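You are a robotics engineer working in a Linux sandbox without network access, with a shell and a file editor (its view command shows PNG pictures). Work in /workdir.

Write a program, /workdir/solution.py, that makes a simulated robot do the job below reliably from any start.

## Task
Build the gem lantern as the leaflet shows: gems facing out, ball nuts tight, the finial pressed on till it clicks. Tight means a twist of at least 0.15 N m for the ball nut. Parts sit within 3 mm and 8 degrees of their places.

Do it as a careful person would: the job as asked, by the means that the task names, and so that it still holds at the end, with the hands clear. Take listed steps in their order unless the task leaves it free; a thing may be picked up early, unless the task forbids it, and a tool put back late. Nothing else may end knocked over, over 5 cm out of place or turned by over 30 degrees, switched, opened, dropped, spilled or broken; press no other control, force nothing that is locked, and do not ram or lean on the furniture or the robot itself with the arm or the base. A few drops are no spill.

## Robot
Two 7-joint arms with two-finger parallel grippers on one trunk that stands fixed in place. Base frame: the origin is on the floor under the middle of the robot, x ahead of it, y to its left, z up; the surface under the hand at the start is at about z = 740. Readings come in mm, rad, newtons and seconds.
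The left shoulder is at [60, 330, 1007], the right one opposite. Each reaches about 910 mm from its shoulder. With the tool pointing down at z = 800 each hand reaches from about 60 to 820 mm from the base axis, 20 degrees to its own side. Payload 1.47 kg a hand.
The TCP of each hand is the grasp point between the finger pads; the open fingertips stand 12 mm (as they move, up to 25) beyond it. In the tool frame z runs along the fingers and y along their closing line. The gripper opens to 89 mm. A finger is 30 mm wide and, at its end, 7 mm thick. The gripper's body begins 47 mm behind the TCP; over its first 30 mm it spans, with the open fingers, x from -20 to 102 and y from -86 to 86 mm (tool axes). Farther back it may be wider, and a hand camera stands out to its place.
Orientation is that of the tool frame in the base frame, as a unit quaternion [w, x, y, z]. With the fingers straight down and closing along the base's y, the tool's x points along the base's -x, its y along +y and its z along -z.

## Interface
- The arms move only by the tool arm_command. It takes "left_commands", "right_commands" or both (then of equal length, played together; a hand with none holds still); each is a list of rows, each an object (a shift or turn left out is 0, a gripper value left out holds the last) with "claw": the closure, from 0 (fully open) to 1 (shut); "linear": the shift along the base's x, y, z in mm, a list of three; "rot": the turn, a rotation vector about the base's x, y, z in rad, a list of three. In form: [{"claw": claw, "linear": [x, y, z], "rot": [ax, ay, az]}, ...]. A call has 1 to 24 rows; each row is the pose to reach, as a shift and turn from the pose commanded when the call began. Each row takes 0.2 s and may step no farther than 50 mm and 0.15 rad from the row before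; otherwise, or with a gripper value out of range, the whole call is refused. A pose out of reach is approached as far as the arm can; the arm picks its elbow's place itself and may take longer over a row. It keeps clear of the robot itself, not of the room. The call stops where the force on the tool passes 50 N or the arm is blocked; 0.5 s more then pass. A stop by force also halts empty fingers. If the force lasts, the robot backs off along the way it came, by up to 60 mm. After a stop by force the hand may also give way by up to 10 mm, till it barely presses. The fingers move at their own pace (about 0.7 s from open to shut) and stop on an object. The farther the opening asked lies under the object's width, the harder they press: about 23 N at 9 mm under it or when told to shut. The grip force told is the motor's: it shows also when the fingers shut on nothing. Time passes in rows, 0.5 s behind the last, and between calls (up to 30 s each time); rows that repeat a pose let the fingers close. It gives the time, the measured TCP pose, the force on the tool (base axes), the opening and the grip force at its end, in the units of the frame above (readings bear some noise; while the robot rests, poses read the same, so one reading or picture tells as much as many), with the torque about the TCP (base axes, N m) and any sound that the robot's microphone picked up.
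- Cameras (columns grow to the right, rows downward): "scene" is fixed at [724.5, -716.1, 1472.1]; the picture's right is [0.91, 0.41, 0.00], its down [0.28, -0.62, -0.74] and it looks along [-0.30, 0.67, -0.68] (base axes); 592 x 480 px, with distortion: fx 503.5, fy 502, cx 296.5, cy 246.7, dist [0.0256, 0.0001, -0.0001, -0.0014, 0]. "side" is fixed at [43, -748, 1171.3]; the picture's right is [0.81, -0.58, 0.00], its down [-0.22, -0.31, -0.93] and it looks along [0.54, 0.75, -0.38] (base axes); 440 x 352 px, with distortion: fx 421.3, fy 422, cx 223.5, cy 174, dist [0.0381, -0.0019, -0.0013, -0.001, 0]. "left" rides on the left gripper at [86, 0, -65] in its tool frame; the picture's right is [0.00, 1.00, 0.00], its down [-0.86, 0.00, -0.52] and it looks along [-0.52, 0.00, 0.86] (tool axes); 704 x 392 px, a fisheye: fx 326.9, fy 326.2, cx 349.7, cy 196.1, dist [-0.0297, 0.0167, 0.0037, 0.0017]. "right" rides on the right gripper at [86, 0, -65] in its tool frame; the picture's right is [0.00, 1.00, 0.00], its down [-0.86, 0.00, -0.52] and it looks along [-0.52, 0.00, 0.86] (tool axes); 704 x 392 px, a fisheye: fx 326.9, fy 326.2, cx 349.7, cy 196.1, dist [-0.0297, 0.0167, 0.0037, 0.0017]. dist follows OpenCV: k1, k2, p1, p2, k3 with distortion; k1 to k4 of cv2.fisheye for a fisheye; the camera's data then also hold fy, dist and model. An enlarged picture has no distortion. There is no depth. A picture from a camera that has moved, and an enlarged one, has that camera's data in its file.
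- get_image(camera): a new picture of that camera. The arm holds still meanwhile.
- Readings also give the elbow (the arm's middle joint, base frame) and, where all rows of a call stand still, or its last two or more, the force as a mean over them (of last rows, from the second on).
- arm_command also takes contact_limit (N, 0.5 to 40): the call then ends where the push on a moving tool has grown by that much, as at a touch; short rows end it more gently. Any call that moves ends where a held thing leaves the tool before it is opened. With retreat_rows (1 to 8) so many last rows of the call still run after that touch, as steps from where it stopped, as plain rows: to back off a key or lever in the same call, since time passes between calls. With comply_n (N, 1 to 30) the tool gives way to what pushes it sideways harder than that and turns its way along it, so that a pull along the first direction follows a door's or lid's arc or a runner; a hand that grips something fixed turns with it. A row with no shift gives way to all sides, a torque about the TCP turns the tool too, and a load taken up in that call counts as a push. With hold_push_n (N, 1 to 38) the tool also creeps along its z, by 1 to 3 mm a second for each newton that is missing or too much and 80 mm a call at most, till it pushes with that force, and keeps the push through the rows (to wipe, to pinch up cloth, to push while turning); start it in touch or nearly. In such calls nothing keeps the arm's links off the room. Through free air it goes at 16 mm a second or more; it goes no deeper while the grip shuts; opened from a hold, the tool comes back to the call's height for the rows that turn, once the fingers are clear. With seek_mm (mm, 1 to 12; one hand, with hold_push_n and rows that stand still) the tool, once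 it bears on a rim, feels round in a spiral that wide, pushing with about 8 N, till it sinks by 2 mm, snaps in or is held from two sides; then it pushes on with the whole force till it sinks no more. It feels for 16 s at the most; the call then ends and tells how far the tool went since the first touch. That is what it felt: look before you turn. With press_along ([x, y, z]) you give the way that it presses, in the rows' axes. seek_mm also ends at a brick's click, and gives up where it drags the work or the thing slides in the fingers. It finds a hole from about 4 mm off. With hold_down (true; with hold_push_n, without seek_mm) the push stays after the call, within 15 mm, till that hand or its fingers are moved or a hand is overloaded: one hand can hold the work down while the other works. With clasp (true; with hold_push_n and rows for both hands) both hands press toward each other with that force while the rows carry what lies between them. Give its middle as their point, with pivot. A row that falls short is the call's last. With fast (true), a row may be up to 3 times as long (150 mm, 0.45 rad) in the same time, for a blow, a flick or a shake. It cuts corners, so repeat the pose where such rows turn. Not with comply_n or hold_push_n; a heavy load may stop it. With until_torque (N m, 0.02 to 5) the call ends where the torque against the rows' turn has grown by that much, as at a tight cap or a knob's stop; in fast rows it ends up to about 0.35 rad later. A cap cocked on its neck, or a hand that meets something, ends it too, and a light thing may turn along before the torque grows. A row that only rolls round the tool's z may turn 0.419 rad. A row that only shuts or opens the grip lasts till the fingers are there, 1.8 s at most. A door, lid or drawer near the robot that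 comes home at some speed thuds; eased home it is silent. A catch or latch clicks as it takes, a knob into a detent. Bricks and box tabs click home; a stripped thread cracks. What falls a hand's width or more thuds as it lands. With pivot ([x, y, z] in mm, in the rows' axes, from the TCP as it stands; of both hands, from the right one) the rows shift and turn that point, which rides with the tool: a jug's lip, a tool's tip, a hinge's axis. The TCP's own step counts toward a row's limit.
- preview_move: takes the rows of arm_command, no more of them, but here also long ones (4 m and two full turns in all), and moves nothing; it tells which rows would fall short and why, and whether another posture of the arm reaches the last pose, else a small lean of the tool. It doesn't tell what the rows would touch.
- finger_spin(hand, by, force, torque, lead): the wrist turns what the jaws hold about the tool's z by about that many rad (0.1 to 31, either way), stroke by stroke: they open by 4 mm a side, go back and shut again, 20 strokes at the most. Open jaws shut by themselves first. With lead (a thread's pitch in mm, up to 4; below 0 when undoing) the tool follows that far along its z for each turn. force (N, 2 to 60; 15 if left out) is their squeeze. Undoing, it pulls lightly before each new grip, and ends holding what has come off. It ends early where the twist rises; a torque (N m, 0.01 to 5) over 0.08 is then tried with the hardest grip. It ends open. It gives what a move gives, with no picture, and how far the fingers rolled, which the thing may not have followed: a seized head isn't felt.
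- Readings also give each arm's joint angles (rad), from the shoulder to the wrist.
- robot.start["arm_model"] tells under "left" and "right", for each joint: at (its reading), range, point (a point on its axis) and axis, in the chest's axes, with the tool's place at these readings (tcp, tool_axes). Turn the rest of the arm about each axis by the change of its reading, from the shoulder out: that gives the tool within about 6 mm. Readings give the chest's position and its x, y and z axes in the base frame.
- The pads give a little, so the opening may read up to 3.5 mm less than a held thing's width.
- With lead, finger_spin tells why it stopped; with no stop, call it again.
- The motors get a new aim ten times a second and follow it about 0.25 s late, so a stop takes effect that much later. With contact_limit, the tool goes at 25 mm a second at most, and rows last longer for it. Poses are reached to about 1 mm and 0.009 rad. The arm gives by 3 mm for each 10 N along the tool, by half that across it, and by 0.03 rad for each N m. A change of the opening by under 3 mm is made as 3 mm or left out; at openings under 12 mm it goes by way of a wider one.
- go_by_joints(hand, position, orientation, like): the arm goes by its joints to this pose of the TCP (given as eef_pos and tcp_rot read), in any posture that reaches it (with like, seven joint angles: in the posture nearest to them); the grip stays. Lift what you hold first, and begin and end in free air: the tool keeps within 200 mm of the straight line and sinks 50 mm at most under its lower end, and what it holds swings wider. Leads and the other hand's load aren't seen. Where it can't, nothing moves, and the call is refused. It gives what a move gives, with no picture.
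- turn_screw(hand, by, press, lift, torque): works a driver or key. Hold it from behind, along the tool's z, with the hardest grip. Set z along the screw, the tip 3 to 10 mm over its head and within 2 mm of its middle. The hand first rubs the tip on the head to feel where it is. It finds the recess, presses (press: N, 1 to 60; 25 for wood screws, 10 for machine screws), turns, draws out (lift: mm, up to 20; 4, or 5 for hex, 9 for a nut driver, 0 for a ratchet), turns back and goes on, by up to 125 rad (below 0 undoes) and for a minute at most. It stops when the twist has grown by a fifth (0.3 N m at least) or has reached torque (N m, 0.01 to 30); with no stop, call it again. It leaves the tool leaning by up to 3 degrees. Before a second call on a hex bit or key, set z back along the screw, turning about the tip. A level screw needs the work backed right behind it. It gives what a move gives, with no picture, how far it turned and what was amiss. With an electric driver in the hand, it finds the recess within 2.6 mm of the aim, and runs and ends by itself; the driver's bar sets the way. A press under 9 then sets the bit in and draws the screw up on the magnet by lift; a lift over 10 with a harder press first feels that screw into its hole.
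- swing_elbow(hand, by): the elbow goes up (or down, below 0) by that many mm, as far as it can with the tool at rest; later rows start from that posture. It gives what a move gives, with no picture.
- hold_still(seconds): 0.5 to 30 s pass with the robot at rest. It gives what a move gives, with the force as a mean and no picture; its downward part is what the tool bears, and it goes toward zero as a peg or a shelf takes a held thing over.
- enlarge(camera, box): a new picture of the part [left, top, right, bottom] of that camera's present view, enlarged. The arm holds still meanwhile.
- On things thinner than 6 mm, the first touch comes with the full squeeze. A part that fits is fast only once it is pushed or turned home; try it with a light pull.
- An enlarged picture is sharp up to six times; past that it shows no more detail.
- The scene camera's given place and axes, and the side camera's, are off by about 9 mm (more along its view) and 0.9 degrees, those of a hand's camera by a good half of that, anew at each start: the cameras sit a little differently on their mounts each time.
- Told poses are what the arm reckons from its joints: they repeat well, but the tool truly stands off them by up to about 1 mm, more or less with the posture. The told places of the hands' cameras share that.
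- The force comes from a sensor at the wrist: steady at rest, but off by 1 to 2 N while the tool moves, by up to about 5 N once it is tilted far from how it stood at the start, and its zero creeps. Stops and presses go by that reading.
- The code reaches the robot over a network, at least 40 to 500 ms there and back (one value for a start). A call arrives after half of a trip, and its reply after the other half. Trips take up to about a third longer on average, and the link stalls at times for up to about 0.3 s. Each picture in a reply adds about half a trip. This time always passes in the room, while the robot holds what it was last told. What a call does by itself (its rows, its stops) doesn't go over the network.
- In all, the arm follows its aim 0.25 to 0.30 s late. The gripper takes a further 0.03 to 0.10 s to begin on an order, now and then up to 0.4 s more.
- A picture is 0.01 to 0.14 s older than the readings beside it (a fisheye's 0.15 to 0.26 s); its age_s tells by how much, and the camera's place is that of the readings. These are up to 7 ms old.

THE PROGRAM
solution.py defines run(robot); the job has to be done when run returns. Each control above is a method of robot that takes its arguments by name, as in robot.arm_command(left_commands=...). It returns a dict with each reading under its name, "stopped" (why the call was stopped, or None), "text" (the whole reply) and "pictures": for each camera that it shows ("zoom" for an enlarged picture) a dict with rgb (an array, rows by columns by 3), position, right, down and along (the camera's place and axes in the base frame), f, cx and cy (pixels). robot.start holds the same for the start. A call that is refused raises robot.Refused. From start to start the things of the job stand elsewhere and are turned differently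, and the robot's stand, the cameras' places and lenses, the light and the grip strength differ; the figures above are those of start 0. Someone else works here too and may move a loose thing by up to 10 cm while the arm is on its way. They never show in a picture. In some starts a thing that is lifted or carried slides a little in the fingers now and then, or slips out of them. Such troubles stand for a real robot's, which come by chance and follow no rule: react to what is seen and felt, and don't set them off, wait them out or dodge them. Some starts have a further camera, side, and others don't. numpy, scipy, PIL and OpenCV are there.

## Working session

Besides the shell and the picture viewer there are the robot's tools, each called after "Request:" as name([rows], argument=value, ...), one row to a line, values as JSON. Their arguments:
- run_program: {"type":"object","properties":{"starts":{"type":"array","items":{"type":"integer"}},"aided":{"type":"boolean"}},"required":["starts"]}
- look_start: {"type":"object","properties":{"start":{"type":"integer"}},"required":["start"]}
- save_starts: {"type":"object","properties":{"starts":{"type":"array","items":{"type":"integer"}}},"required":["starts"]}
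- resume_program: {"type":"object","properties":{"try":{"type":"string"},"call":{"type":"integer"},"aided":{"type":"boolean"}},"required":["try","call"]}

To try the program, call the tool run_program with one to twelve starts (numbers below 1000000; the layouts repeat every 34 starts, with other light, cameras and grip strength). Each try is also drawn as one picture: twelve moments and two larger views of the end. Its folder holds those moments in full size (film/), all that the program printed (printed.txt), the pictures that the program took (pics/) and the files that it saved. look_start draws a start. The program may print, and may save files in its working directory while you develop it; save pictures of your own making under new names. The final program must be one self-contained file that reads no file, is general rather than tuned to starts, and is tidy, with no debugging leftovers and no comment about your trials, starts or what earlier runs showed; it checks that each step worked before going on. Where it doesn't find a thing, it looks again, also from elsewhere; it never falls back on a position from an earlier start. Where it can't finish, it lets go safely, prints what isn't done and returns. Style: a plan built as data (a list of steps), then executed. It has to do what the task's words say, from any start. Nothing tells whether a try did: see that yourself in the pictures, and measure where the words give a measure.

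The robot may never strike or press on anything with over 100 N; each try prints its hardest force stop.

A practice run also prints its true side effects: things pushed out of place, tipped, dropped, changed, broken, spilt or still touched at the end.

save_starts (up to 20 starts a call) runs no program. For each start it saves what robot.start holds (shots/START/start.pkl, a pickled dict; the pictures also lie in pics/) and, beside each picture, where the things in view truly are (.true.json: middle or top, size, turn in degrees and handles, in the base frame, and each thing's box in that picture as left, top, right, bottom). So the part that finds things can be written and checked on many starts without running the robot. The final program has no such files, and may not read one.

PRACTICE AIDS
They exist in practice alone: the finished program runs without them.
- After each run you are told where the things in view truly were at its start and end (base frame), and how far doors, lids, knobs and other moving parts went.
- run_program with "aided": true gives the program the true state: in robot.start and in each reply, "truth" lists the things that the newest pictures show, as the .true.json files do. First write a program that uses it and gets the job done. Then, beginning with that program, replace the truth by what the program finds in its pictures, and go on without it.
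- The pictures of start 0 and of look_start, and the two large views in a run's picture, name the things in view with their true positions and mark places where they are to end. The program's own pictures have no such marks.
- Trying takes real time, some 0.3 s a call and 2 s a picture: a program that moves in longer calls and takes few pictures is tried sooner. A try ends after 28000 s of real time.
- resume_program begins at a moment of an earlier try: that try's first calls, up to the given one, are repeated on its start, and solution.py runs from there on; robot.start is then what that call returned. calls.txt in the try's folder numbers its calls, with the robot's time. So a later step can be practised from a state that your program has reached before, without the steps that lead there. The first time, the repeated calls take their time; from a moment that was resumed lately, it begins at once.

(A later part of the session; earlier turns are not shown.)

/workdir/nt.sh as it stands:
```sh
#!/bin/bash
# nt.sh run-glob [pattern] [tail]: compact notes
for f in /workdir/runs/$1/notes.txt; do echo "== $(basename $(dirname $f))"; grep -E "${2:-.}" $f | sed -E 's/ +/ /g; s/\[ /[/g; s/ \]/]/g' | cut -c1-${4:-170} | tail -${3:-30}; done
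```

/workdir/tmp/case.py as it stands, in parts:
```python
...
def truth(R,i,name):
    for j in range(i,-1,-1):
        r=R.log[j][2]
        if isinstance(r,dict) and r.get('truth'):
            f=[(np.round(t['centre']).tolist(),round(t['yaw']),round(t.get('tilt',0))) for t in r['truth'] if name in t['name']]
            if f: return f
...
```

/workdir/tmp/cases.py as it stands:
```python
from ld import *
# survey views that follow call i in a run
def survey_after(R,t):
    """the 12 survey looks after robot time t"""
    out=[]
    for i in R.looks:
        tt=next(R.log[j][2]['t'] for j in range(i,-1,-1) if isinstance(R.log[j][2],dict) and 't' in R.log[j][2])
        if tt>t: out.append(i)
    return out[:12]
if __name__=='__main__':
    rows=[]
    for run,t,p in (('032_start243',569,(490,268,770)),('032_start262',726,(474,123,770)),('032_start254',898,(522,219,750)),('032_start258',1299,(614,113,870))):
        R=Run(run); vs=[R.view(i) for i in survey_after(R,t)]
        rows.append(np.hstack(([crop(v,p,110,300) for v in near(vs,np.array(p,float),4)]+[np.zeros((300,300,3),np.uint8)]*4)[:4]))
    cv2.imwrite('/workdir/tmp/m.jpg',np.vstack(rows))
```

Request:
run_program(starts=[241,244,248,252,255,259,263,268], aided=true)

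```text
start 241: the program ran to its end; ended at 1595 s after 807 calls; force stops 0; side effects: none; picture: runs/033_start241/film.png
truly, at the start (base frame, mm): lantern base middle [623.0, 103.0, 804.0], turned 175.0 degrees; grooved post middle [437.0, 366.0, 802.0], turned -80.0 degrees; gem pane middle [557.0, 246.0, 793.0], turned -92.0 degrees; grooved post middle [488.0, 375.0, 802.0], turned -80.0 degrees; gem pane middle [605.0, 245.0, 793.0], turned -92.0 degrees; grooved post middle [539.0, 384.0, 802.0], turned -80.0 degrees; gem pane middle [701.0, 242.0, 793.0], turned -92.0 degrees; grooved post middle [591.0, 393.0, 802.0], turned -80.0 degrees; gem pane middle [653.0, 243.0, 793.0], turned -92.0 degrees; votive holder middle [390.0, -127.0, 756.0], turned 144.0 degrees; votive candle middle [501.0, 57.0, 779.0], turned -45.0 degrees; lantern top middle [517.0, -81.0, 749.0], turned 27.0 degrees; lantern dome middle [770.0, -182.0, 762.0], turned 11.0 degrees; ball nut middle [397.0, -309.0, 752.0], turned 28.0 degrees; ball nut middle [642.0, -171.0, 752.0], turned -82.0 degrees; ball nut middle [484.0, -201.0, 752.0], turned 40.0 degrees
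truly, at the end (base frame, mm): lantern base middle [623.0, 103.0, 804.0], turned 175.0 degrees; grooved post middle [584.0, 150.0, 804.0], turned -94.0 degrees; gem pane middle [578.0, 107.0, 805.0], turned -95.0 degrees; grooved post middle [671.0, 144.0, 804.0], turned -5.0 degrees; gem pane middle [620.0, 58.0, 805.0], turned -4.0 degrees; grooved post middle [576.0, 63.0, 804.0], turned -96.0 degrees; gem pane middle [686.0, 239.0, 793.0], turned -93.0 degrees; grooved post middle [664.0, 56.0, 804.0], turned -95.0 degrees; gem pane middle [638.0, 240.0, 793.0], turned -93.0 degrees; votive holder middle [390.0, -127.0, 756.0], turned 144.0 degrees; votive candle middle [501.0, 57.0, 779.0], turned -45.0 degrees; lantern top middle [517.0, -81.0, 749.0], turned 27.0 degrees; lantern dome middle [770.0, -182.0, 762.0], turned 11.0 degrees; ball nut middle [397.0, -309.0, 752.0], turned 28.0 degrees; ball nut middle [642.0, -171.0, 752.0], turned -82.0 degrees; ball nut middle [484.0, -201.0, 752.0], turned 40.0 degrees
Could not fit a pane: the pane lies out of reach.
Not done: fit a pane; fit a pane

start 244: the program ran to its end; ended at 2292 s after 1325 calls; force stops 0; side effects: none; picture: runs/033_start244/film.png
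truly, at the start (base frame, mm): lantern base middle [566.0, 73.0, 804.0], turned -5.0 degrees; grooved post middle [543.0, 424.0, 802.0], turned -101.0 degrees; gem pane middle [534.0, 257.0, 793.0], turned -77.0 degrees; grooved post middle [594.0, 414.0, 802.0], turned -101.0 degrees; gem pane middle [581.0, 267.0, 793.0], turned -77.0 degrees; grooved post middle [644.0, 404.0, 802.0], turned -101.0 degrees; gem pane middle [675.0, 289.0, 793.0], turned -77.0 degrees; grooved post middle [695.0, 393.0, 802.0], turned -101.0 degrees; gem pane middle [628.0, 278.0, 793.0], turned -77.0 degrees; votive holder middle [733.0, 148.0, 756.0], turned -111.0 degrees; votive candle middle [721.0, 2.0, 779.0], turned 109.0 degrees; lantern top middle [508.0, -130.0, 749.0], turned -20.0 degrees; lantern dome middle [641.0, -233.0, 762.0], turned 101.0 degrees; ball nut middle [778.0, -371.0, 752.0], turned -12.0 degrees; ball nut middle [754.0, -104.0, 752.0], turned -178.0 degrees; ball nut middle [704.0, -135.0, 752.0], turned 36.0 degrees
truly, at the end (base frame, mm): lantern base middle [568.0, 73.0, 804.0], turned -6.0 degrees; grooved post middle [520.0, 34.0, 804.0], turned -96.0 degrees; gem pane middle [524.0, 78.0, 805.0], turned -96.0 degrees; grooved post middle [529.0, 121.0, 804.0], turned -96.0 degrees; gem pane middle [564.0, 28.0, 805.0], turned -7.0 degrees; grooved post middle [608.0, 25.0, 804.0], turned -6.0 degrees; gem pane middle [614.0, 68.0, 805.0], turned 84.0 degrees; grooved post middle [617.0, 112.0, 804.0], turned -5.0 degrees; gem pane middle [573.0, 118.0, 805.0], turned 174.0 degrees; votive holder middle [733.0, 148.0, 756.0], turned -111.0 degrees; votive candle middle [721.0, 2.0, 779.0], turned 109.0 degrees; lantern top middle [508.0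, -130.0, 749.0], turned -20.0 degrees; lantern dome middle [641.0, -233.0, 762.0], turned 101.0 degrees; ball nut middle [778.0, -371.0, 752.0], turned -12.0 degrees; ball nut middle [754.0, -104.0, 752.0], turned -178.0 degrees; ball nut middle [704.0, -135.0, 752.0], turned 36.0 degrees
The lantern is built.

start 248: the program ran to its end; ended at 792 s after 431 calls; force stops 0; side effects: none; picture: runs/033_start248/film.png
truly, at the start (base frame, mm): lantern base middle [587.0, 54.0, 804.0], turned -106.0 degrees; grooved post middle [465.0, 371.0, 802.0], turned -77.0 degrees; gem pane middle [457.0, 238.0, 793.0], turned -102.0 degrees; grooved post middle [515.0, 383.0, 802.0], turned -77.0 degrees; gem pane middle [504.0, 228.0, 793.0], turned -102.0 degrees; grooved post middle [566.0, 394.0, 802.0], turned -77.0 degrees; gem pane middle [598.0, 207.0, 793.0], turned -102.0 degrees; grooved post middle [616.0, 406.0, 802.0], turned -77.0 degrees; gem pane middle [551.0, 218.0, 793.0], turned -102.0 degrees; votive holder middle [418.0, 3.0, 756.0], turned -153.0 degrees; votive candle middle [724.0, 22.0, 779.0], turned -127.0 degrees; lantern top middle [468.0, -155.0, 749.0], turned -90.0 degrees; lantern dome middle [457.0, -310.0, 762.0], turned -95.0 degrees; ball nut middle [375.0, -297.0, 752.0], turned -108.0 degrees; ball nut middle [686.0, -69.0, 752.0], turned -65.0 degrees; ball nut middle [571.0, -242.0, 752.0], turned 137.0 degrees
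truly, at the end (base frame, mm): lantern base middle [587.0, 54.0, 804.0], turned -106.0 degrees; grooved post middle [557.0, 108.0, 804.0], turned -14.0 degrees; gem pane middle [631.0, 41.0, 805.0], turned 74.0 degrees; grooved post middle [533.0, 23.0, 804.0], turned -107.0 degrees; gem pane middle [575.0, 10.0, 805.0], turned -16.0 degrees; grooved post middle [617.0, -1.0, 804.0], turned -16.0 degrees; gem pane middle [544.0, 66.0, 805.0], turned -106.0 degrees; grooved post middle [641.0, 84.0, 804.0], turned -14.0 degrees; gem pane middle [600.0, 97.0, 805.0], turned 164.0 degrees; votive holder middle [418.0, 3.0, 756.0], turned -153.0 degrees; votive candle middle [724.0, 22.0, 779.0], turned -127.0 degrees; lantern top middle [468.0, -155.0, 749.0], turned -90.0 degrees; lantern dome middle [457.0, -310.0, 762.0], turned -95.0 degrees; ball nut middle [375.0, -297.0, 752.0], turned -108.0 degrees; ball nut middle [686.0, -69.0, 752.0], turned -65.0 degrees; ball nut middle [571.0, -242.0, 752.0], turned 137.0 degrees
The lantern is built.

start 252: the program ran to its end; ended at 1244 s after 677 calls; force stops 0; side effects: none; picture: runs/033_start252/film.png
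truly, at the start (base frame, mm): lantern base middle [502.0, 159.0, 804.0], turned 91.0 degrees; grooved post middle [481.0, 462.0, 802.0], turned -94.0 degrees; gem pane middle [449.0, 346.0, 793.0], turned -93.0 degrees; grooved post middle [532.0, 459.0, 802.0], turned -94.0 degrees; gem pane middle [497.0, 343.0, 793.0], turned -93.0 degrees; grooved post middle [584.0, 455.0, 802.0], turned -94.0 degrees; gem pane middle [593.0, 339.0, 793.0], turned -93.0 degrees; grooved post middle [636.0, 452.0, 802.0], turned -94.0 degrees; gem pane middle [545.0, 341.0, 793.0], turned -93.0 degrees; votive holder middle [374.0, 27.0, 756.0], turned 7.0 degrees; votive candle middle [499.0, -211.0, 779.0], turned 40.0 degrees; lantern top middle [497.0, -50.0, 749.0], turned -140.0 degrees; lantern dome middle [586.0, -234.0, 762.0], turned 165.0 degrees; ball nut middle [475.0, -312.0, 752.0], turned -67.0 degrees; ball nut middle [431.0, -276.0, 752.0], turned 175.0 degrees; ball nut middle [597.0, -307.0, 752.0], turned 172.0 degrees
truly, at the end (base frame, mm): lantern base middle [502.0, 159.0, 804.0], turned 91.0 degrees; grooved post middle [459.0, 114.0, 804.0], turned -92.0 degrees; gem pane middle [502.0, 204.0, 805.0], turned -179.0 degrees; grooved post middle [458.0, 202.0, 804.0], turned -88.0 degrees; gem pane middle [458.0, 158.0, 805.0], turned -89.0 degrees; grooved post middle [546.0, 203.0, 804.0], turned -89.0 degrees; gem pane middle [503.0, 112.0, 805.0], turned -179.0 degrees; grooved post middle [547.0, 115.0, 804.0], turned -89.0 degrees; gem pane middle [548.0, 159.0, 805.0], turned 90.0 degrees; votive holder middle [374.0, 27.0, 756.0], turned 7.0 degrees; votive candle middle [499.0, -211.0, 779.0], turned 40.0 degrees; lantern top middle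 [497.0, -50.0, 749.0], turned -140.0 degrees; lantern dome middle [586.0, -234.0, 762.0], turned 165.0 degrees; ball nut middle [475.0, -312.0, 752.0], turned -67.0 degrees; ball nut middle [431.0, -276.0, 752.0], turned 175.0 degrees; ball nut middle [597.0, -307.0, 752.0], turned 172.0 degrees
The lantern is built.

start 255: the program ran to its end; ended at 1247 s after 588 calls; force stops 0; side effects: none; picture: runs/033_start255/film.png
truly, at the start (base frame, mm): lantern base middle [445.0, 54.0, 804.0], turned -162.0 degrees; grooved post middle [412.0, 436.0, 802.0], turned -86.0 degrees; gem pane middle [407.0, 339.0, 793.0], turned -115.0 degrees; grooved post middle [463.0, 439.0, 802.0], turned -86.0 degrees; gem pane middle [450.0, 319.0, 793.0], turned -115.0 degrees; grooved post middle [515.0, 443.0, 802.0], turned -86.0 degrees; gem pane middle [537.0, 278.0, 793.0], turned -115.0 degrees; grooved post middle [567.0, 447.0, 802.0], turned -86.0 degrees; gem pane middle [494.0, 298.0, 793.0], turned -115.0 degrees; votive holder middle [660.0, 115.0, 756.0], turned 75.0 degrees; votive candle middle [638.0, -3.0, 779.0], turned -31.0 degrees; lantern top middle [389.0, -126.0, 749.0], turned 84.0 degrees; lantern dome middle [576.0, 144.0, 762.0], turned -37.0 degrees; ball nut middle [459.0, -261.0, 752.0], turned -107.0 degrees; ball nut middle [607.0, -194.0, 752.0], turned -59.0 degrees; ball nut middle [589.0, -297.0, 752.0], turned 1.0 degrees
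truly, at the end (base frame, mm): lantern base middle [445.0, 54.0, 804.0], turned -162.0 degrees; grooved post middle [390.0, 83.0, 804.0], turned -163.0 degrees; gem pane middle [432.0, 97.0, 805.0], turned -162.0 degrees; grooved post middle [500.0, 26.0, 804.0], turned -71.0 degrees; gem pane middle [402.0, 40.0, 805.0], turned -72.0 degrees; grooved post middle [417.0, -1.0, 804.0], turned -71.0 degrees; gem pane middle [459.0, 11.0, 805.0], turned 18.0 degrees; grooved post middle [474.0, 110.0, 804.0], turned -70.0 degrees; gem pane middle [489.0, 69.0, 805.0], turned 107.0 degrees; votive holder middle [660.0, 115.0, 756.0], turned 75.0 degrees; votive candle middle [638.0, -3.0, 779.0], turned -31.0 degrees; lantern top middle [389.0, -126.0, 749.0], turned 84.0 degrees; lantern dome middle [576.0, 144.0, 762.0], turned -37.0 degrees; ball nut middle [459.0, -261.0, 752.0], turned -107.0 degrees; ball nut middle [607.0, -194.0, 752.0], turned -59.0 degrees; ball nut middle [589.0, -297.0, 752.0], turned 1.0 degrees
The lantern is built.

start 259: the program ran to its end; ended at 1027 s after 499 calls; force stops 0; side effects: none; picture: runs/033_start259/film.png
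truly, at the start (base frame, mm): lantern base middle [558.0, 149.0, 804.0], turned 93.0 degrees; grooved post middle [554.0, 477.0, 802.0], turned -83.0 degrees; gem pane middle [543.0, 291.0, 793.0], turned -70.0 degrees; grooved post middle [605.0, 483.0, 802.0], turned -83.0 degrees; gem pane middle [588.0, 308.0, 793.0], turned -70.0 degrees; grooved post middle [657.0, 490.0, 802.0], turned -83.0 degrees; gem pane middle [678.0, 340.0, 793.0], turned -70.0 degrees; grooved post middle [708.0, 496.0, 802.0], turned -83.0 degrees; gem pane middle [633.0, 324.0, 793.0], turned -70.0 degrees; votive holder middle [738.0, -38.0, 756.0], turned -64.0 degrees; votive candle middle [730.0, 141.0, 779.0], turned 123.0 degrees; lantern top middle [518.0, -55.0, 749.0], turned -90.0 degrees; lantern dome middle [816.0, -84.0, 762.0], turned 12.0 degrees; ball nut middle [728.0, -277.0, 752.0], turned 9.0 degrees; ball nut middle [486.0, -147.0, 752.0], turned 69.0 degrees; ball nut middle [459.0, 130.0, 752.0], turned 179.0 degrees
truly, at the end (base frame, mm): lantern base middle [558.0, 149.0, 804.0], turned 93.0 degrees; grooved post middle [600.0, 194.0, 804.0], turned -87.0 degrees; gem pane middle [556.0, 194.0, 805.0], turned -178.0 degrees; grooved post middle [513.0, 191.0, 804.0], turned -87.0 degrees; gem pane middle [604.0, 151.0, 805.0], turned 93.0 degrees; grooved post middle [517.0, 103.0, 804.0], turned -87.0 degrees; gem pane middle [561.0, 103.0, 805.0], turned 3.0 degrees; grooved post middle [605.0, 107.0, 804.0], turned -88.0 degrees; gem pane middle [514.0, 146.0, 805.0], turned -88.0 degrees; votive holder middle [738.0, -38.0, 756.0], turned -64.0 degrees; votive candle middle [730.0, 141.0, 779.0], turned 123.0 degrees; lantern top middle [518.0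, -55.0, 749.0], turned -90.0 degrees; lantern dome middle [816.0, -84.0, 762.0], turned 12.0 degrees; ball nut middle [728.0, -277.0, 752.0], turned 9.0 degrees; ball nut middle [486.0, -147.0, 752.0], turned 69.0 degrees; ball nut middle [459.0, 130.0, 752.0], turned 179.0 degrees
The lantern is built.

start 263: the program ran to its end; ended at 914 s after 441 calls; force stops 0; side effects: none; picture: runs/033_start263/film.png
truly, at the start (base frame, mm): lantern base middle [559.0, 123.0, 804.0], turned -3.0 degrees; grooved post middle [591.0, 435.0, 802.0], turned -88.0 degrees; gem pane middle [556.0, 342.0, 793.0], turned -120.0 degrees; grooved post middle [643.0, 437.0, 802.0], turned -88.0 degrees; gem pane middle [598.0, 318.0, 793.0], turned -120.0 degrees; grooved post middle [695.0, 439.0, 802.0], turned -88.0 degrees; gem pane middle [681.0, 270.0, 793.0], turned -120.0 degrees; grooved post middle [747.0, 442.0, 802.0], turned -88.0 degrees; gem pane middle [639.0, 294.0, 793.0], turned -120.0 degrees; votive holder middle [688.0, 129.0, 756.0], turned -16.0 degrees; votive candle middle [723.0, -261.0, 779.0], turned -15.0 degrees; lantern top middle [550.0, -65.0, 749.0], turned 120.0 degrees; lantern dome middle [452.0, -281.0, 762.0], turned 96.0 degrees; ball nut middle [746.0, -71.0, 752.0], turned -169.0 degrees; ball nut middle [428.0, 8.0, 752.0], turned 117.0 degrees; ball nut middle [667.0, -46.0, 752.0], turned -57.0 degrees
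truly, at the end (base frame, mm): lantern base middle [559.0, 122.0, 804.0], turned -3.0 degrees; grooved post middle [518.0, 169.0, 804.0], turned -94.0 degrees; gem pane middle [604.0, 118.0, 805.0], turned -93.0 degrees; grooved post middle [512.0, 80.0, 804.0], turned -94.0 degrees; gem pane middle [561.0, 167.0, 805.0], turned 176.0 degrees; grooved post middle [600.0, 75.0, 804.0], turned -93.0 degrees; gem pane middle [514.0, 125.0, 805.0], turned -93.0 degrees; grooved post middle [606.0, 163.0, 804.0], turned -93.0 degrees; gem pane middle [556.0, 76.0, 805.0], turned -3.0 degrees; votive holder middle [688.0, 129.0, 756.0], turned -16.0 degrees; votive candle middle [723.0, -261.0, 779.0], turned -15.0 degrees; lantern top middle [550.0, -65.0, 749.0], turned 120.0 degrees; lantern dome middle [452.0, -281.0, 762.0], turned 96.0 degrees; ball nut middle [746.0, -71.0, 752.0], turned -169.0 degrees; ball nut middle [428.0, 8.0, 752.0], turned 117.0 degrees; ball nut middle [667.0, -46.0, 752.0], turned -57.0 degrees
The lantern is built.

start 268: the program ran to its end; ended at 1919 s after 975 calls; force stops 0; side effects: none; picture: runs/033_start268/film.png
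truly, at the start (base frame, mm): lantern base middle [705.0, 150.0, 804.0], turned 49.0 degrees; grooved post middle [579.0, 493.0, 802.0], turned -92.0 degrees; gem pane middle [607.0, 332.0, 793.0], turned -90.0 degrees; grooved post middle [631.0, 491.0, 802.0], turned -92.0 degrees; gem pane middle [655.0, 332.0, 793.0], turned -90.0 degrees; grooved post middle [683.0, 489.0, 802.0], turned -92.0 degrees; gem pane middle [751.0, 332.0, 793.0], turned -90.0 degrees; grooved post middle [735.0, 487.0, 802.0], turned -92.0 degrees; gem pane middle [703.0, 332.0, 793.0], turned -90.0 degrees; votive holder middle [589.0, -215.0, 756.0], turned 29.0 degrees; votive candle middle [680.0, 20.0, 779.0], turned -120.0 degrees; lantern top middle [525.0, -61.0, 749.0], turned -177.0 degrees; lantern dome middle [655.0, -57.0, 762.0], turned 80.0 degrees; ball nut middle [823.0, -61.0, 752.0], turned -3.0 degrees; ball nut middle [843.0, -12.0, 752.0], turned -25.0 degrees; ball nut middle [763.0, -228.0, 752.0], turned 157.0 degrees
truly, at the end (base frame, mm): lantern base middle [639.0, 174.0, 804.0], turned 49.0 degrees; grooved post middle [635.0, 236.0, 804.0], turned -41.0 degrees; gem pane middle [606.0, 205.0, 805.0], turned -131.0 degrees; grooved post middle [577.0, 170.0, 804.0], turned -38.0 degrees; gem pane middle [610.0, 141.0, 805.0], turned -41.0 degrees; grooved post middle [644.0, 112.0, 804.0], turned -42.0 degrees; gem pane middle [756.0, 331.0, 794.0], turned -91.0 degrees; grooved post middle [701.0, 178.0, 804.0], turned -41.0 degrees; gem pane middle [670.0, 208.0, 805.0], turned 138.0 degrees; votive holder middle [589.0, -215.0, 756.0], turned 29.0 degrees; votive candle middle [680.0, 20.0, 779.0], turned -120.0 degrees; lantern top middle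 [525.0, -62.0, 749.0], turned -177.0 degrees; lantern dome middle [655.0, -57.0, 762.0], turned 80.0 degrees; ball nut middle [823.0, -61.0, 752.0], turned -3.0 degrees; ball nut middle [843.0, -12.0, 752.0], turned -25.0 degrees; ball nut middle [763.0, -228.0, 752.0], turned 157.0 degrees
Could not fit a pane: the pane is no longer where it was.
Not done: fit a pane
```

```bash
cd /workdir; ./nt.sh '033_*' 'DROP|TROUBLE|drag|CRASH|examined' 30 130 | sed 's/the pane slipped out of the fingers/slip/' | awk '/slip$/{next}1'; cd tmp; cat > t23.py <<'E'
from case import *
for run in ('033_start252','033_start263','032_start258','033_start244'):
    R=Run(run); seen={}
    for n,k,r in R.log:
        if isinstance(r,dict):
            for t in r.get('truth') or []:
                if 'pane' in t['name'] and t['centre'][2]>803: seen[tuple(np.round(np.array(t['centre'][:2])/30))]=(np.round(t['centre']).tolist(),round(t['yaw']),round(t['tilt']))
    print(run,list(seen.values()))
E
python t23.py
```

```text
== 033_start241
drag pane [650.23 236.85 738.81] [-23.29 -86.93 0.] -852.86 inf left 0.0 [650.23 236.85 763.54]
drag pane [650.23 236.85 738.81] [-45. -77.94 0.] -859.26 inf left 0.0 [650.23 236.85 763.54]
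drag pane [650.23 236.85 738.81] [23.29 -86.93 0.] -861.83 inf left 0.0 [650.23 236.85 763.54]
drag pane [650.23 236.85 738.81] [45. -77.94 0.] -872.1 inf left 0.0 [650.23 236.85 763.54]
drag pane [650.23 236.85 738.81] [63.64 -63.64 0.] -877.03 inf left 0.0 [650.23 236.85 763.54]
drag pane [650.23 236.85 738.81] [-77.94 -45. 0.] -889.81 inf left 0.0 [650.23 236.85 763.54]
drag pane [650.23 236.85 738.81] [-121.24 -70. 0.] -912.5 inf left 0.0 [650.23 236.85 763.54]
drag pane [650.23 236.85 738.81] [-0. -50. 0.] -917.02 inf left 0.0 [650.23 236.85 763.54]
drag pane [650.23 236.85 738.81] [-12.94 -48.3 0.] -920.34 inf left 0.0 [650.23 236.85 763.54]
drag pane [650.23 236.85 738.81] [77.94 -45. 0.] -920.6 inf left 0.0 [650.23 236.85 763.54]
drag pane [650.23 236.85 738.81] [-0. -140. 0.] -922.17 inf left 0.0 [650.23 236.85 763.54]
drag pane [650.23 236.85 738.81] [70. -121.24 0.] -923.92 inf left 0.0 [650.23 236.85 763.54]
drag pane [650.23 236.85 738.81] [12.94 -48.3 0.] -924.32 inf left 0.0 [650.23 236.85 763.54]
drag pane [650.23 236.85 738.81] [-70. -121.24 0.] -925.98 inf left 0.0 [650.23 236.85 763.54]
drag pane [650.23 236.85 738.81] [-98.99 -98.99 0.] -927.09 inf left 0.0 [650.23 236.85 763.54]
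drag pane [650.23 236.85 738.81] [98.99 -98.99 0.] -933.04 inf left 0.0 [650.23 236.85 763.54]
drag pane [650.23 236.85 738.81] [36.23 -135.23 0.] -933.24 inf left 0.0 [650.23 236.85 763.54]
drag pane [650.23 236.85 738.81] [-25. -43.3 0.] -935.43 inf left 0.0 [650.23 236.85 763.54]
drag pane [650.23 236.85 738.81] [-86.93 -23.29 0.] -940.16 inf left 0.0 [650.23 236.85 763.54]
drag pane [650.23 236.85 738.81] [25. -43.3 0.] -946.89 inf left 0.0 [650.23 236.85 763.54]
drag pane [650.23 236.85 738.81] [-35.36 -35.36 0.] -951.48 inf left 0.0 [650.23 236.85 763.54]
drag pane [650.23 236.85 738.81] [-135.23 -36.23 0.] -954.25 inf left 0.0 [650.23 236.85 763.54]
drag pane [650.23 236.85 738.81] [36.23 135.23 0.] -958.6 inf left 0.0 [650.23 236.85 763.54]
drag pane [650.23 236.85 738.81] [-43.3 -25. 0.] -958.64 inf left 0.0 [650.23 236.85 763.54]
drag pane [650.23 236.85 738.81] [86.93 -23.29 0.] -960.07 inf left 0.0 [650.23 236.85 763.54]
drag pane [650.23 236.85 738.81] [-36.23 -135.23 0.] -960.96 inf left 0.0 [650.23 236.85 763.54]
drag pane [650.23 236.85 738.81] [-63.64 -63.64 0.] -962.37 inf left 0.0 [650.23 236.85 763.54]
drag pane [650.23 236.85 738.81] [35.36 -35.36 0.] -962.88 inf left 0.0 [650.23 236.85 763.54]
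drag pane [650.23 236.85 738.81] [-140. 0. 0.] -965.14 inf left 0.0 [650.23 236.85 763.54]
TROUBLE 1558.6 the pane lies out of reach
== 033_start244
TROUBLE 389.6 the post did not go in
TROUBLE 494.4 the post did not go in
DROP pane 3 [666.9 281.8 969.6]
examined [649.39 282.1 796.74] 33.41 d040
drag pane [649.39 282.1 796.74] [90. 0. 0.] -71.7 1.77 left 15.0 [657.48 282.1 824.51]
examined [649.1 282.13 795.87] 33.8 d041
drag pane [649.1 282.13 795.87] [90. 0. 0.] -70.05 1.78 left 15.0 [656.7 284.9 823.64]
examined [650.62 282.53 792.44] 33.78 d042
drag pane [650.62 282.53 792.44] [90. 0. 0.] -70.37 2.48 left 0.0 [663.63 309.97 791.71]
examined [647.54 282.13 796.96] 33.57 d043
drag pane [647.54 282.13 796.96] [90. 0. 0.] -71.8 1.78 left 15.0 [655.14 284.89 824.73]
examined [644.79 282.13 797.41] 33.86 d044
drag pane [644.79 282.13 797.41] [90. 0. 0.] -75.37 2.04 left 0.0 [668.65 262.95 796.97]
examined [644.71 281.92 796.43] 33.75 d045
drag pane [644.71 281.92 796.43] [90. 0. 0.] -75.31 2.61 left 0.0 [668.51 262.73 795.95]
TROUBLE 1429.9 no pane can be taken to its place
examined [642. 281.53 796.72] 33.65 d046
drag pane [642. 281.53 796.72] [90. 0. 0.] -87.55 1.95 left 0.0 [665.53 262.1 796.17]
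examined [641.8 281.57 796.44] 33.83 d047
drag pane [641.8 281.57 796.44] [90. 0. 0.] -90.45 2.51 left 0.0 [665.35 262.05 795.97]
examined [641.07 280.98 796.59] 33.55 d048
drag pane [641.07 280.98 796.59] [90. 0. 0.] -91.59 1.92 left 0.0 [664.48 261.45 796.01]
examined [626.52 287.45 743.01] 90.13 d049
TROUBLE 1757.3 the pane is no longer where it was
examined [638.93 280.83 796.26] 33.8 d051
drag pane [638.93 280.83 796.26] [135.23 -36.23 0.] -48.63 1.3 left 15.0 [647.02 280.83 824.02]
examined [643.25 282.01 789.89] 33.81 d052
DROP pane 1 [609.5 276.6 955.2]
== 033_start248
DROP pane 3 [460.9 229.5 970.5]
examined [455.05 247.02 762.78] 90.14 d038
== 033_start252
DROP pane 1 [447.2 347.7 954.3]
DROP pane 1 [493.8 344.1 954.7]
DROP pane 1 [542.4 341.9 954.2]
DROP pane 3 [589. 337.3 970.3]
examined [532.49 380.67 746.84] 89.03 d044
TROUBLE 971.0 the pane is no longer where it was
examined [528.15 377.58 762.29] 89.95 d045
== 033_start255
DROP pane 1 [406. 340.9 954.9]
DROP pane 1 [491.4 296.8 955.4]
DROP pane 3 [446.4 310.2 969.2]
DROP pane 1 [532.2 277.9 953.7]
== 033_start259
DROP pane 14 [608.5 256.9 969.3]
drag pane [630.96 230.23 771.23] [90. 0. 0.] -35.79 0.92 left 0.0 [630.96 230.23 795.96]
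examined [716.82 231.57 742.18] 90.16 d038
== 033_start263
DROP pane 3 [553.6 333.2 970.1]
examined [519.26 363.83 750.47] 77.36 d038
== 033_start268
DROP pane 1 [607.2 332.1 954.5]
DROP pane 2 [654. 330.6 969.5]
DROP pane 3 [702.5 331.4 969.7]
examined [653.77 297.56 762.36] 89.87 d040
drag pane [653.77 297.56 762.36] [-140. 0. 0.] -32.32 0.5 left 0.0 [620.69 319.32 788.78]
examined [584.72 297.54 758.91] 65.36 d041
examined [528.62 78.04 742.5] 90.45 d044
TROUBLE 1087.3 the pane is no longer where it was
examined [531.56 48.1 742.33] 90.24 d046
examined [677.85 -268.96 742.99] 89.74 d049
examined [530.95 78.09 743.01] 89.79 d052
DROP pane 2 [748.9 330.6 969.1]
TROUBLE 1620.4 the pane is no longer where it was
TROUBLE 1731.2 the pane is no longer where it was
TROUBLE 1821.7 the pane is no longer where it was
TROUBLE 1910.1 the pane is no longer where it was
033_start252 [([502.0, 204.0, 805.0], -179, 0), ([458.0, 158.0, 805.0], -89, 0), ([546.0, 261.0, 940.0], -12, 2), ([548.0, 159.0, 805.0], 90, 0), ([598.0, 335.0, 806.0], -92, 176), ([503.0, 112.0, 805.0], -179, 180)]
033_start263 [([514.0, 125.0, 805.0], -93, 0), ([574.0, 122.0, 940.0], -27, 1), ([556.0, 76.0, 805.0], -3, 0), ([553.0, 77.0, 902.0], -3, 4), ([561.0, 167.0, 805.0], 176, 0), ([558.0, 336.0, 806.0], -120, 176), ([604.0, 118.0, 805.0], -93, 180)]
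032_start258 [([609.0, 171.0, 805.0], -159, 0), ([583.0, 112.0, 805.0], -69, 0), ([350.0, 478.0, 1007.0], 95, 139), ([331.0, 521.0, 1007.0], 91, 145), ([488.0, 244.0, 805.0], 119, 176), ([575.0, 193.0, 938.0], -160, 179), ([667.0, 145.0, 805.0], -69, 180), ([642.0, 86.0, 805.0], 21, 0)]
033_start244 [([524.0, 78.0, 805.0], -96, 0), ([523.0, 75.0, 910.0], -96, 0), ([525.0, 78.0, 902.0], -96, 3), ([564.0, 28.0, 805.0], -7, 0), ([527.0, 255.0, 843.0], -77, 1), ([522.0, 256.0, 805.0], -78, 0), ([522.0, 255.0, 837.0], -78, 0), ([568.0, 157.0, 942.0], 6, 1), ([573.0, 118.0, 805.0], 174, 0), ([614.0, 68.0, 805.0], 84, 0)]
```

```bash
cd /workdir; grep -v '^drag' runs/033_start241/notes.txt | sed -n '/STEP 6 /,$p' | grep -E 'STEP|DROP|TROUB|^pane|plan|rests|exam|see|gems' | sed -E 's/ +/ /g; s/[()]//g' | cut -c1-210 | head -60; echo; sed -n '/DROP pane 2 .748/,$p' runs/033_start268/notes.txt | grep -E 'STEP|DROP|TROUB|^pane|plan|rests|exam|see|gems' | sed -E 's/ +/ /g; s/[()]//g' | cut -c1-210 | head -20
```

```text
STEP 6 296 fit_part 112
plan pane 1.7 'left', 6, 0 None
see pane left [560.3 247.09 746.1 ] [-0.54 -0.66 0.1 ] 2.24 0.92 d029
 gems True 0.32
see pane left [560.07 247.08 746.07] [-0.23 -0.01 -0.03] 2.12 0.93 d030
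DROP pane 2 [555.4 247.3 969.9]
TROUBLE 595.0 the pane slipped out of the fingers
pane rack [0.64, 0.6, [633.0, 245.0], 0, 0.63, 0.85, [633.0, 245.0], 0]
pane [0.87, 0.6, [560.0, 248.0], 2]
plan pane 1.14 'left', 6, 2 None
see pane left [560.55 247.72 746.14] [ 0.65 -0.12 0.07] 3.22 0.94 d031
 gems True 0.33
see pane left [560.43 247.61 745.66] [-0.12 -0.11 -0.47] 3.04 0.94 d032
see pane left [580.38 107.1 757.92] [ 0.46 -1.35 -0.08] 0.36 0.94 d035
STEP 7 389 fit_part 147
plan pane 2.03 'left', 6, 0 None
see pane left [608.52 244.47 746.09] [-0.54 -1.49 0.09] 2.22 0.88 d036
 gems True 0.44
see pane left [608.6 244.83 744.92] [ 0.08 0.36 -1.18] 2.07 0.92 d037
DROP pane 1 [604.1 244.6 954.8]
TROUBLE 773.5 the pane slipped out of the fingers
pane rack [0.7, 0.6, [632.0, 243.0], 0, 0.7, 0.8, [632.0, 243.0], 0]
pane [0.84, 0.6, [608.0, 245.0], 1]
plan pane 2.05 'left', 6, 0 None
see pane left [657.07 242.75 746.11] [1.43 0.37 0.11] 2.56 0.75 d038
 gems True 0.46
see pane left [656.65 243.37 745.15] [-0.42 0.62 -0.96] 2.13 0.91 d039
DROP pane 2 [651.9 243.4 970.3]
TROUBLE 883.1 the pane slipped out of the fingers
pane rack [0.7, 0.6, [632.0, 244.0], 0, 0.7, 0.83, [632.0, 244.0], 0]
pane [0.19, 0.6, [657.0, 240.0], 4, 0.3, 0.55, [635.0, 245.0], 53, 0.35, 0.55, [632.0, 245.0], 53]
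plan pane 1.4 'left', 6, 1 None
see pane left [608.39 243.9 744.89] [ 0.15 -1.91 0.01] 1.48 0.91 d040
 gems True 0.43
see pane left [608.54 243.98 744.77] [ 0.15 0.08 -0.11] 1.5 0.92 d041
see pane left [620.97 60.97 757.84] [-0.54 1.11 -0.16] 0.61 0.96 d044
STEP 8 550 fit_part 236
plan pane inf None None
TROUBLE 1055.7 no pane can be taken to its place
pane [0.16, 0.6, [656.0, 239.0], 4, 0.69, 0.55, [656.0, 241.0], 36, 0.81, 0.55, [652.0, 240.0], 36]
plan pane inf None None
rests pane [34, 0.59, 93, 0.97, 94, 0.26, 98, 0.45, 93, 0.1, 87, 0.99, 87, 0.13, 88, 0.85, 92, 0.16, 94, 0.97, 93, 0.34, 90, 0.06, 94, 0.22, 86, 0.99, 89, 0.16, 87, 0.3, 88, 0.06]
 gems False 0.0
examined [677.52 238.71 748.7 ] 86.34 d045
plan pane inf None None
TROUBLE 1150.3 the pane lies out of reach
pane [0.7, 0.55, [655.0, 242.0], 36, 0.86, 0.55, [653.0, 241.0], 36]
plan pane inf None None
rests pane [34, 0.9, 90, 0.0, 89, 0.19, 90, 0.0, 93, 0.14, 90, 0.0, 93, 0.22, 90, 0.03, 85, 0.14, 90, 0.0, 89, 0.21, 90, 0.0, 97, 0.11, 90, 0.0, 91, 0.25, 90, 0.09, 88, 0.08]
 gems False 0.36
examined [682.04 240.43 800.92] 33.88 d046
plan pane inf None None
pane [0.21, 0.6, [614.0, 232.0], 34]
plan pane inf None None
TROUBLE 1377.0 no pane can be taken to its place
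pane [0.3, 0.6, [611.0, 231.0], 34, 0.67, 0.38, [644.0, 245.0], 3, 0.56, 0.38, [642.0, 238.0], 5]
plan pane 1.5 'left', 6, 3 None
rests pane [2, 0.4, 88, 0.07, 90, 0.0, 87, 0.11, 91, 0.17, 91, 0.1, 90, 0.0, 93, 0.08, 89, 0.12, 88, 0.1, 90, 0.0, 88, 0.07, 91, 0.21, 90, 0.13, 90, 0.0, 100, 0.25, 89, 0.16]
examined [640.37 246.02 802.56] 3.09 d047
TROUBLE 1466.0 the pane is no longer where it was

DROP pane 2 [748.9 330.6 969.1]
TROUBLE 1522.4 the pane slipped out of the fingers
pane rack [0.83, 0.6, [684.0, 332.0], 0, 0.83, 0.97, [684.0, 332.0], 0]
pane [0.59, 0.6, [758.0, 333.0], 0, 0.81, 0.44, [754.0, 337.0], 5, 0.71, 0.44, [758.0, 335.0], 4]
plan pane 6.1 'left', 76.6, 15 array[612., 333.], 0
see pane left [752.57 333.26 750.37] [-1.84 -3.63 0.22] 7.1 0.36 d066
TROUBLE 1620.4 the pane is no longer where it was
pane rack [0.86, 0.6, [684.0, 334.0], 0, 0.86, 0.95, [684.0, 334.0], 0]
pane [0.8, 0.6, [756.0, 335.0], 4]
plan pane 5.97 'left', 76.6, 15 array[612., 335.], 0
see pane left [752.65 333.14 750.37] [-3.7 -1.59 0.38] 7.15 0.39 d067
TROUBLE 1731.2 the pane is no longer where it was
pane rack [0.88, 0.6, [685.0, 331.0], 0, 0.88, 0.97, [684.0, 333.0], 0]
pane [0.83, 0.6, [758.0, 335.0], 4]
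plan pane 5.94 'left', 76.6, 15 array[612., 334.], 0
see pane left [752.66 333.19 750.38] [-5.57 -1.63 0.41] 7.22 0.38 d068
TROUBLE 1821.7 the pane is no longer where it was
pane rack [0.86, 0.6, [684.0, 332.0], 0, 0.86, 0.97, [684.0, 332.0], 0]
pane [0.8, 0.6, [754.0, 339.0], 5]
plan pane 6.11 'left', 76.6, 15 array[612., 333.], 0
```

```bash
cd /workdir/tmp; cat > t24.py <<'E'
from case import *
R=Run('033_start268'); print(truth(R,R.looks[-5],'pane'))
a=cv2.imread(R.dir+'/d066.jpg'); b=cv2.imread('/workdir/runs/033_start241/d046.jpg'); c=cv2.imread('/workdir/runs/033_start244/d040.jpg')
cv2.imwrite('m.jpg',np.hstack([cv2.resize(m,(m.shape[1]*330//704,330)) for m in (a,b,c)]))
E
python t24.py; grep -A6 d052 ../runs/033_start244/notes.txt | cut -c1-150; grep STEP ../runs/033_start244/notes.txt | tail -5;  grep -A1 'DROP' ../runs/033_start244/notes.txt
```

```text
[([606.0, 205.0, 805.0], -131, 0), ([610.0, 141.0, 805.0], -41, 0), ([756.0, 331.0, 794.0], -91, 4), ([670.0, 208.0, 805.0], 138, 0)]
examined [643.25 282.01 789.89] 33.81 d052
plan pane 39.47 ('left', 76.6, 0) (array([526., 253.]), 0)
see pane left [670.6  287.09 751.35] [ 0.24 -0.44  0.1 ] 33.79 0.52 d053
see pane left [669.57 287.27 751.36] [-1.03  0.17  0.01] 33.86 0.75 d054
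 grip 76.8 [-1.5  0.3  0.8] 25.6 0.26
 align [ -1.79   1.15   2.25  -0.1    0.04  -0.19  -3.02   0.2  -10.45   0.17  -0.23  -0.29  -1.31  -1.94   2.22] [0.86 0.82 0.   0.7 ] d055
 align [ 0.3  -0.49 -0.27 -0.12 -0.03  0.01  2.38  0.09  2.75  0.07 -0.09 -0.06 -0.71 -3.61 -0.15] [0.84 0.84 0.   0.77] d056
STEP 6 368 fit_part 109
STEP 7 467 fit_part 144
STEP 8 504 fit_part 155
STEP 9 1281 fit_part 460
STEP 10 1321 withdraw 475
DROP pane 3 [666.9 281.8 969.6]
TROUBLE 624.4 the pane slipped out of the fingers
--
DROP pane 1 [609.5 276.6 955.2]
TROUBLE 2058.7 the pane slipped out of the fingers
```

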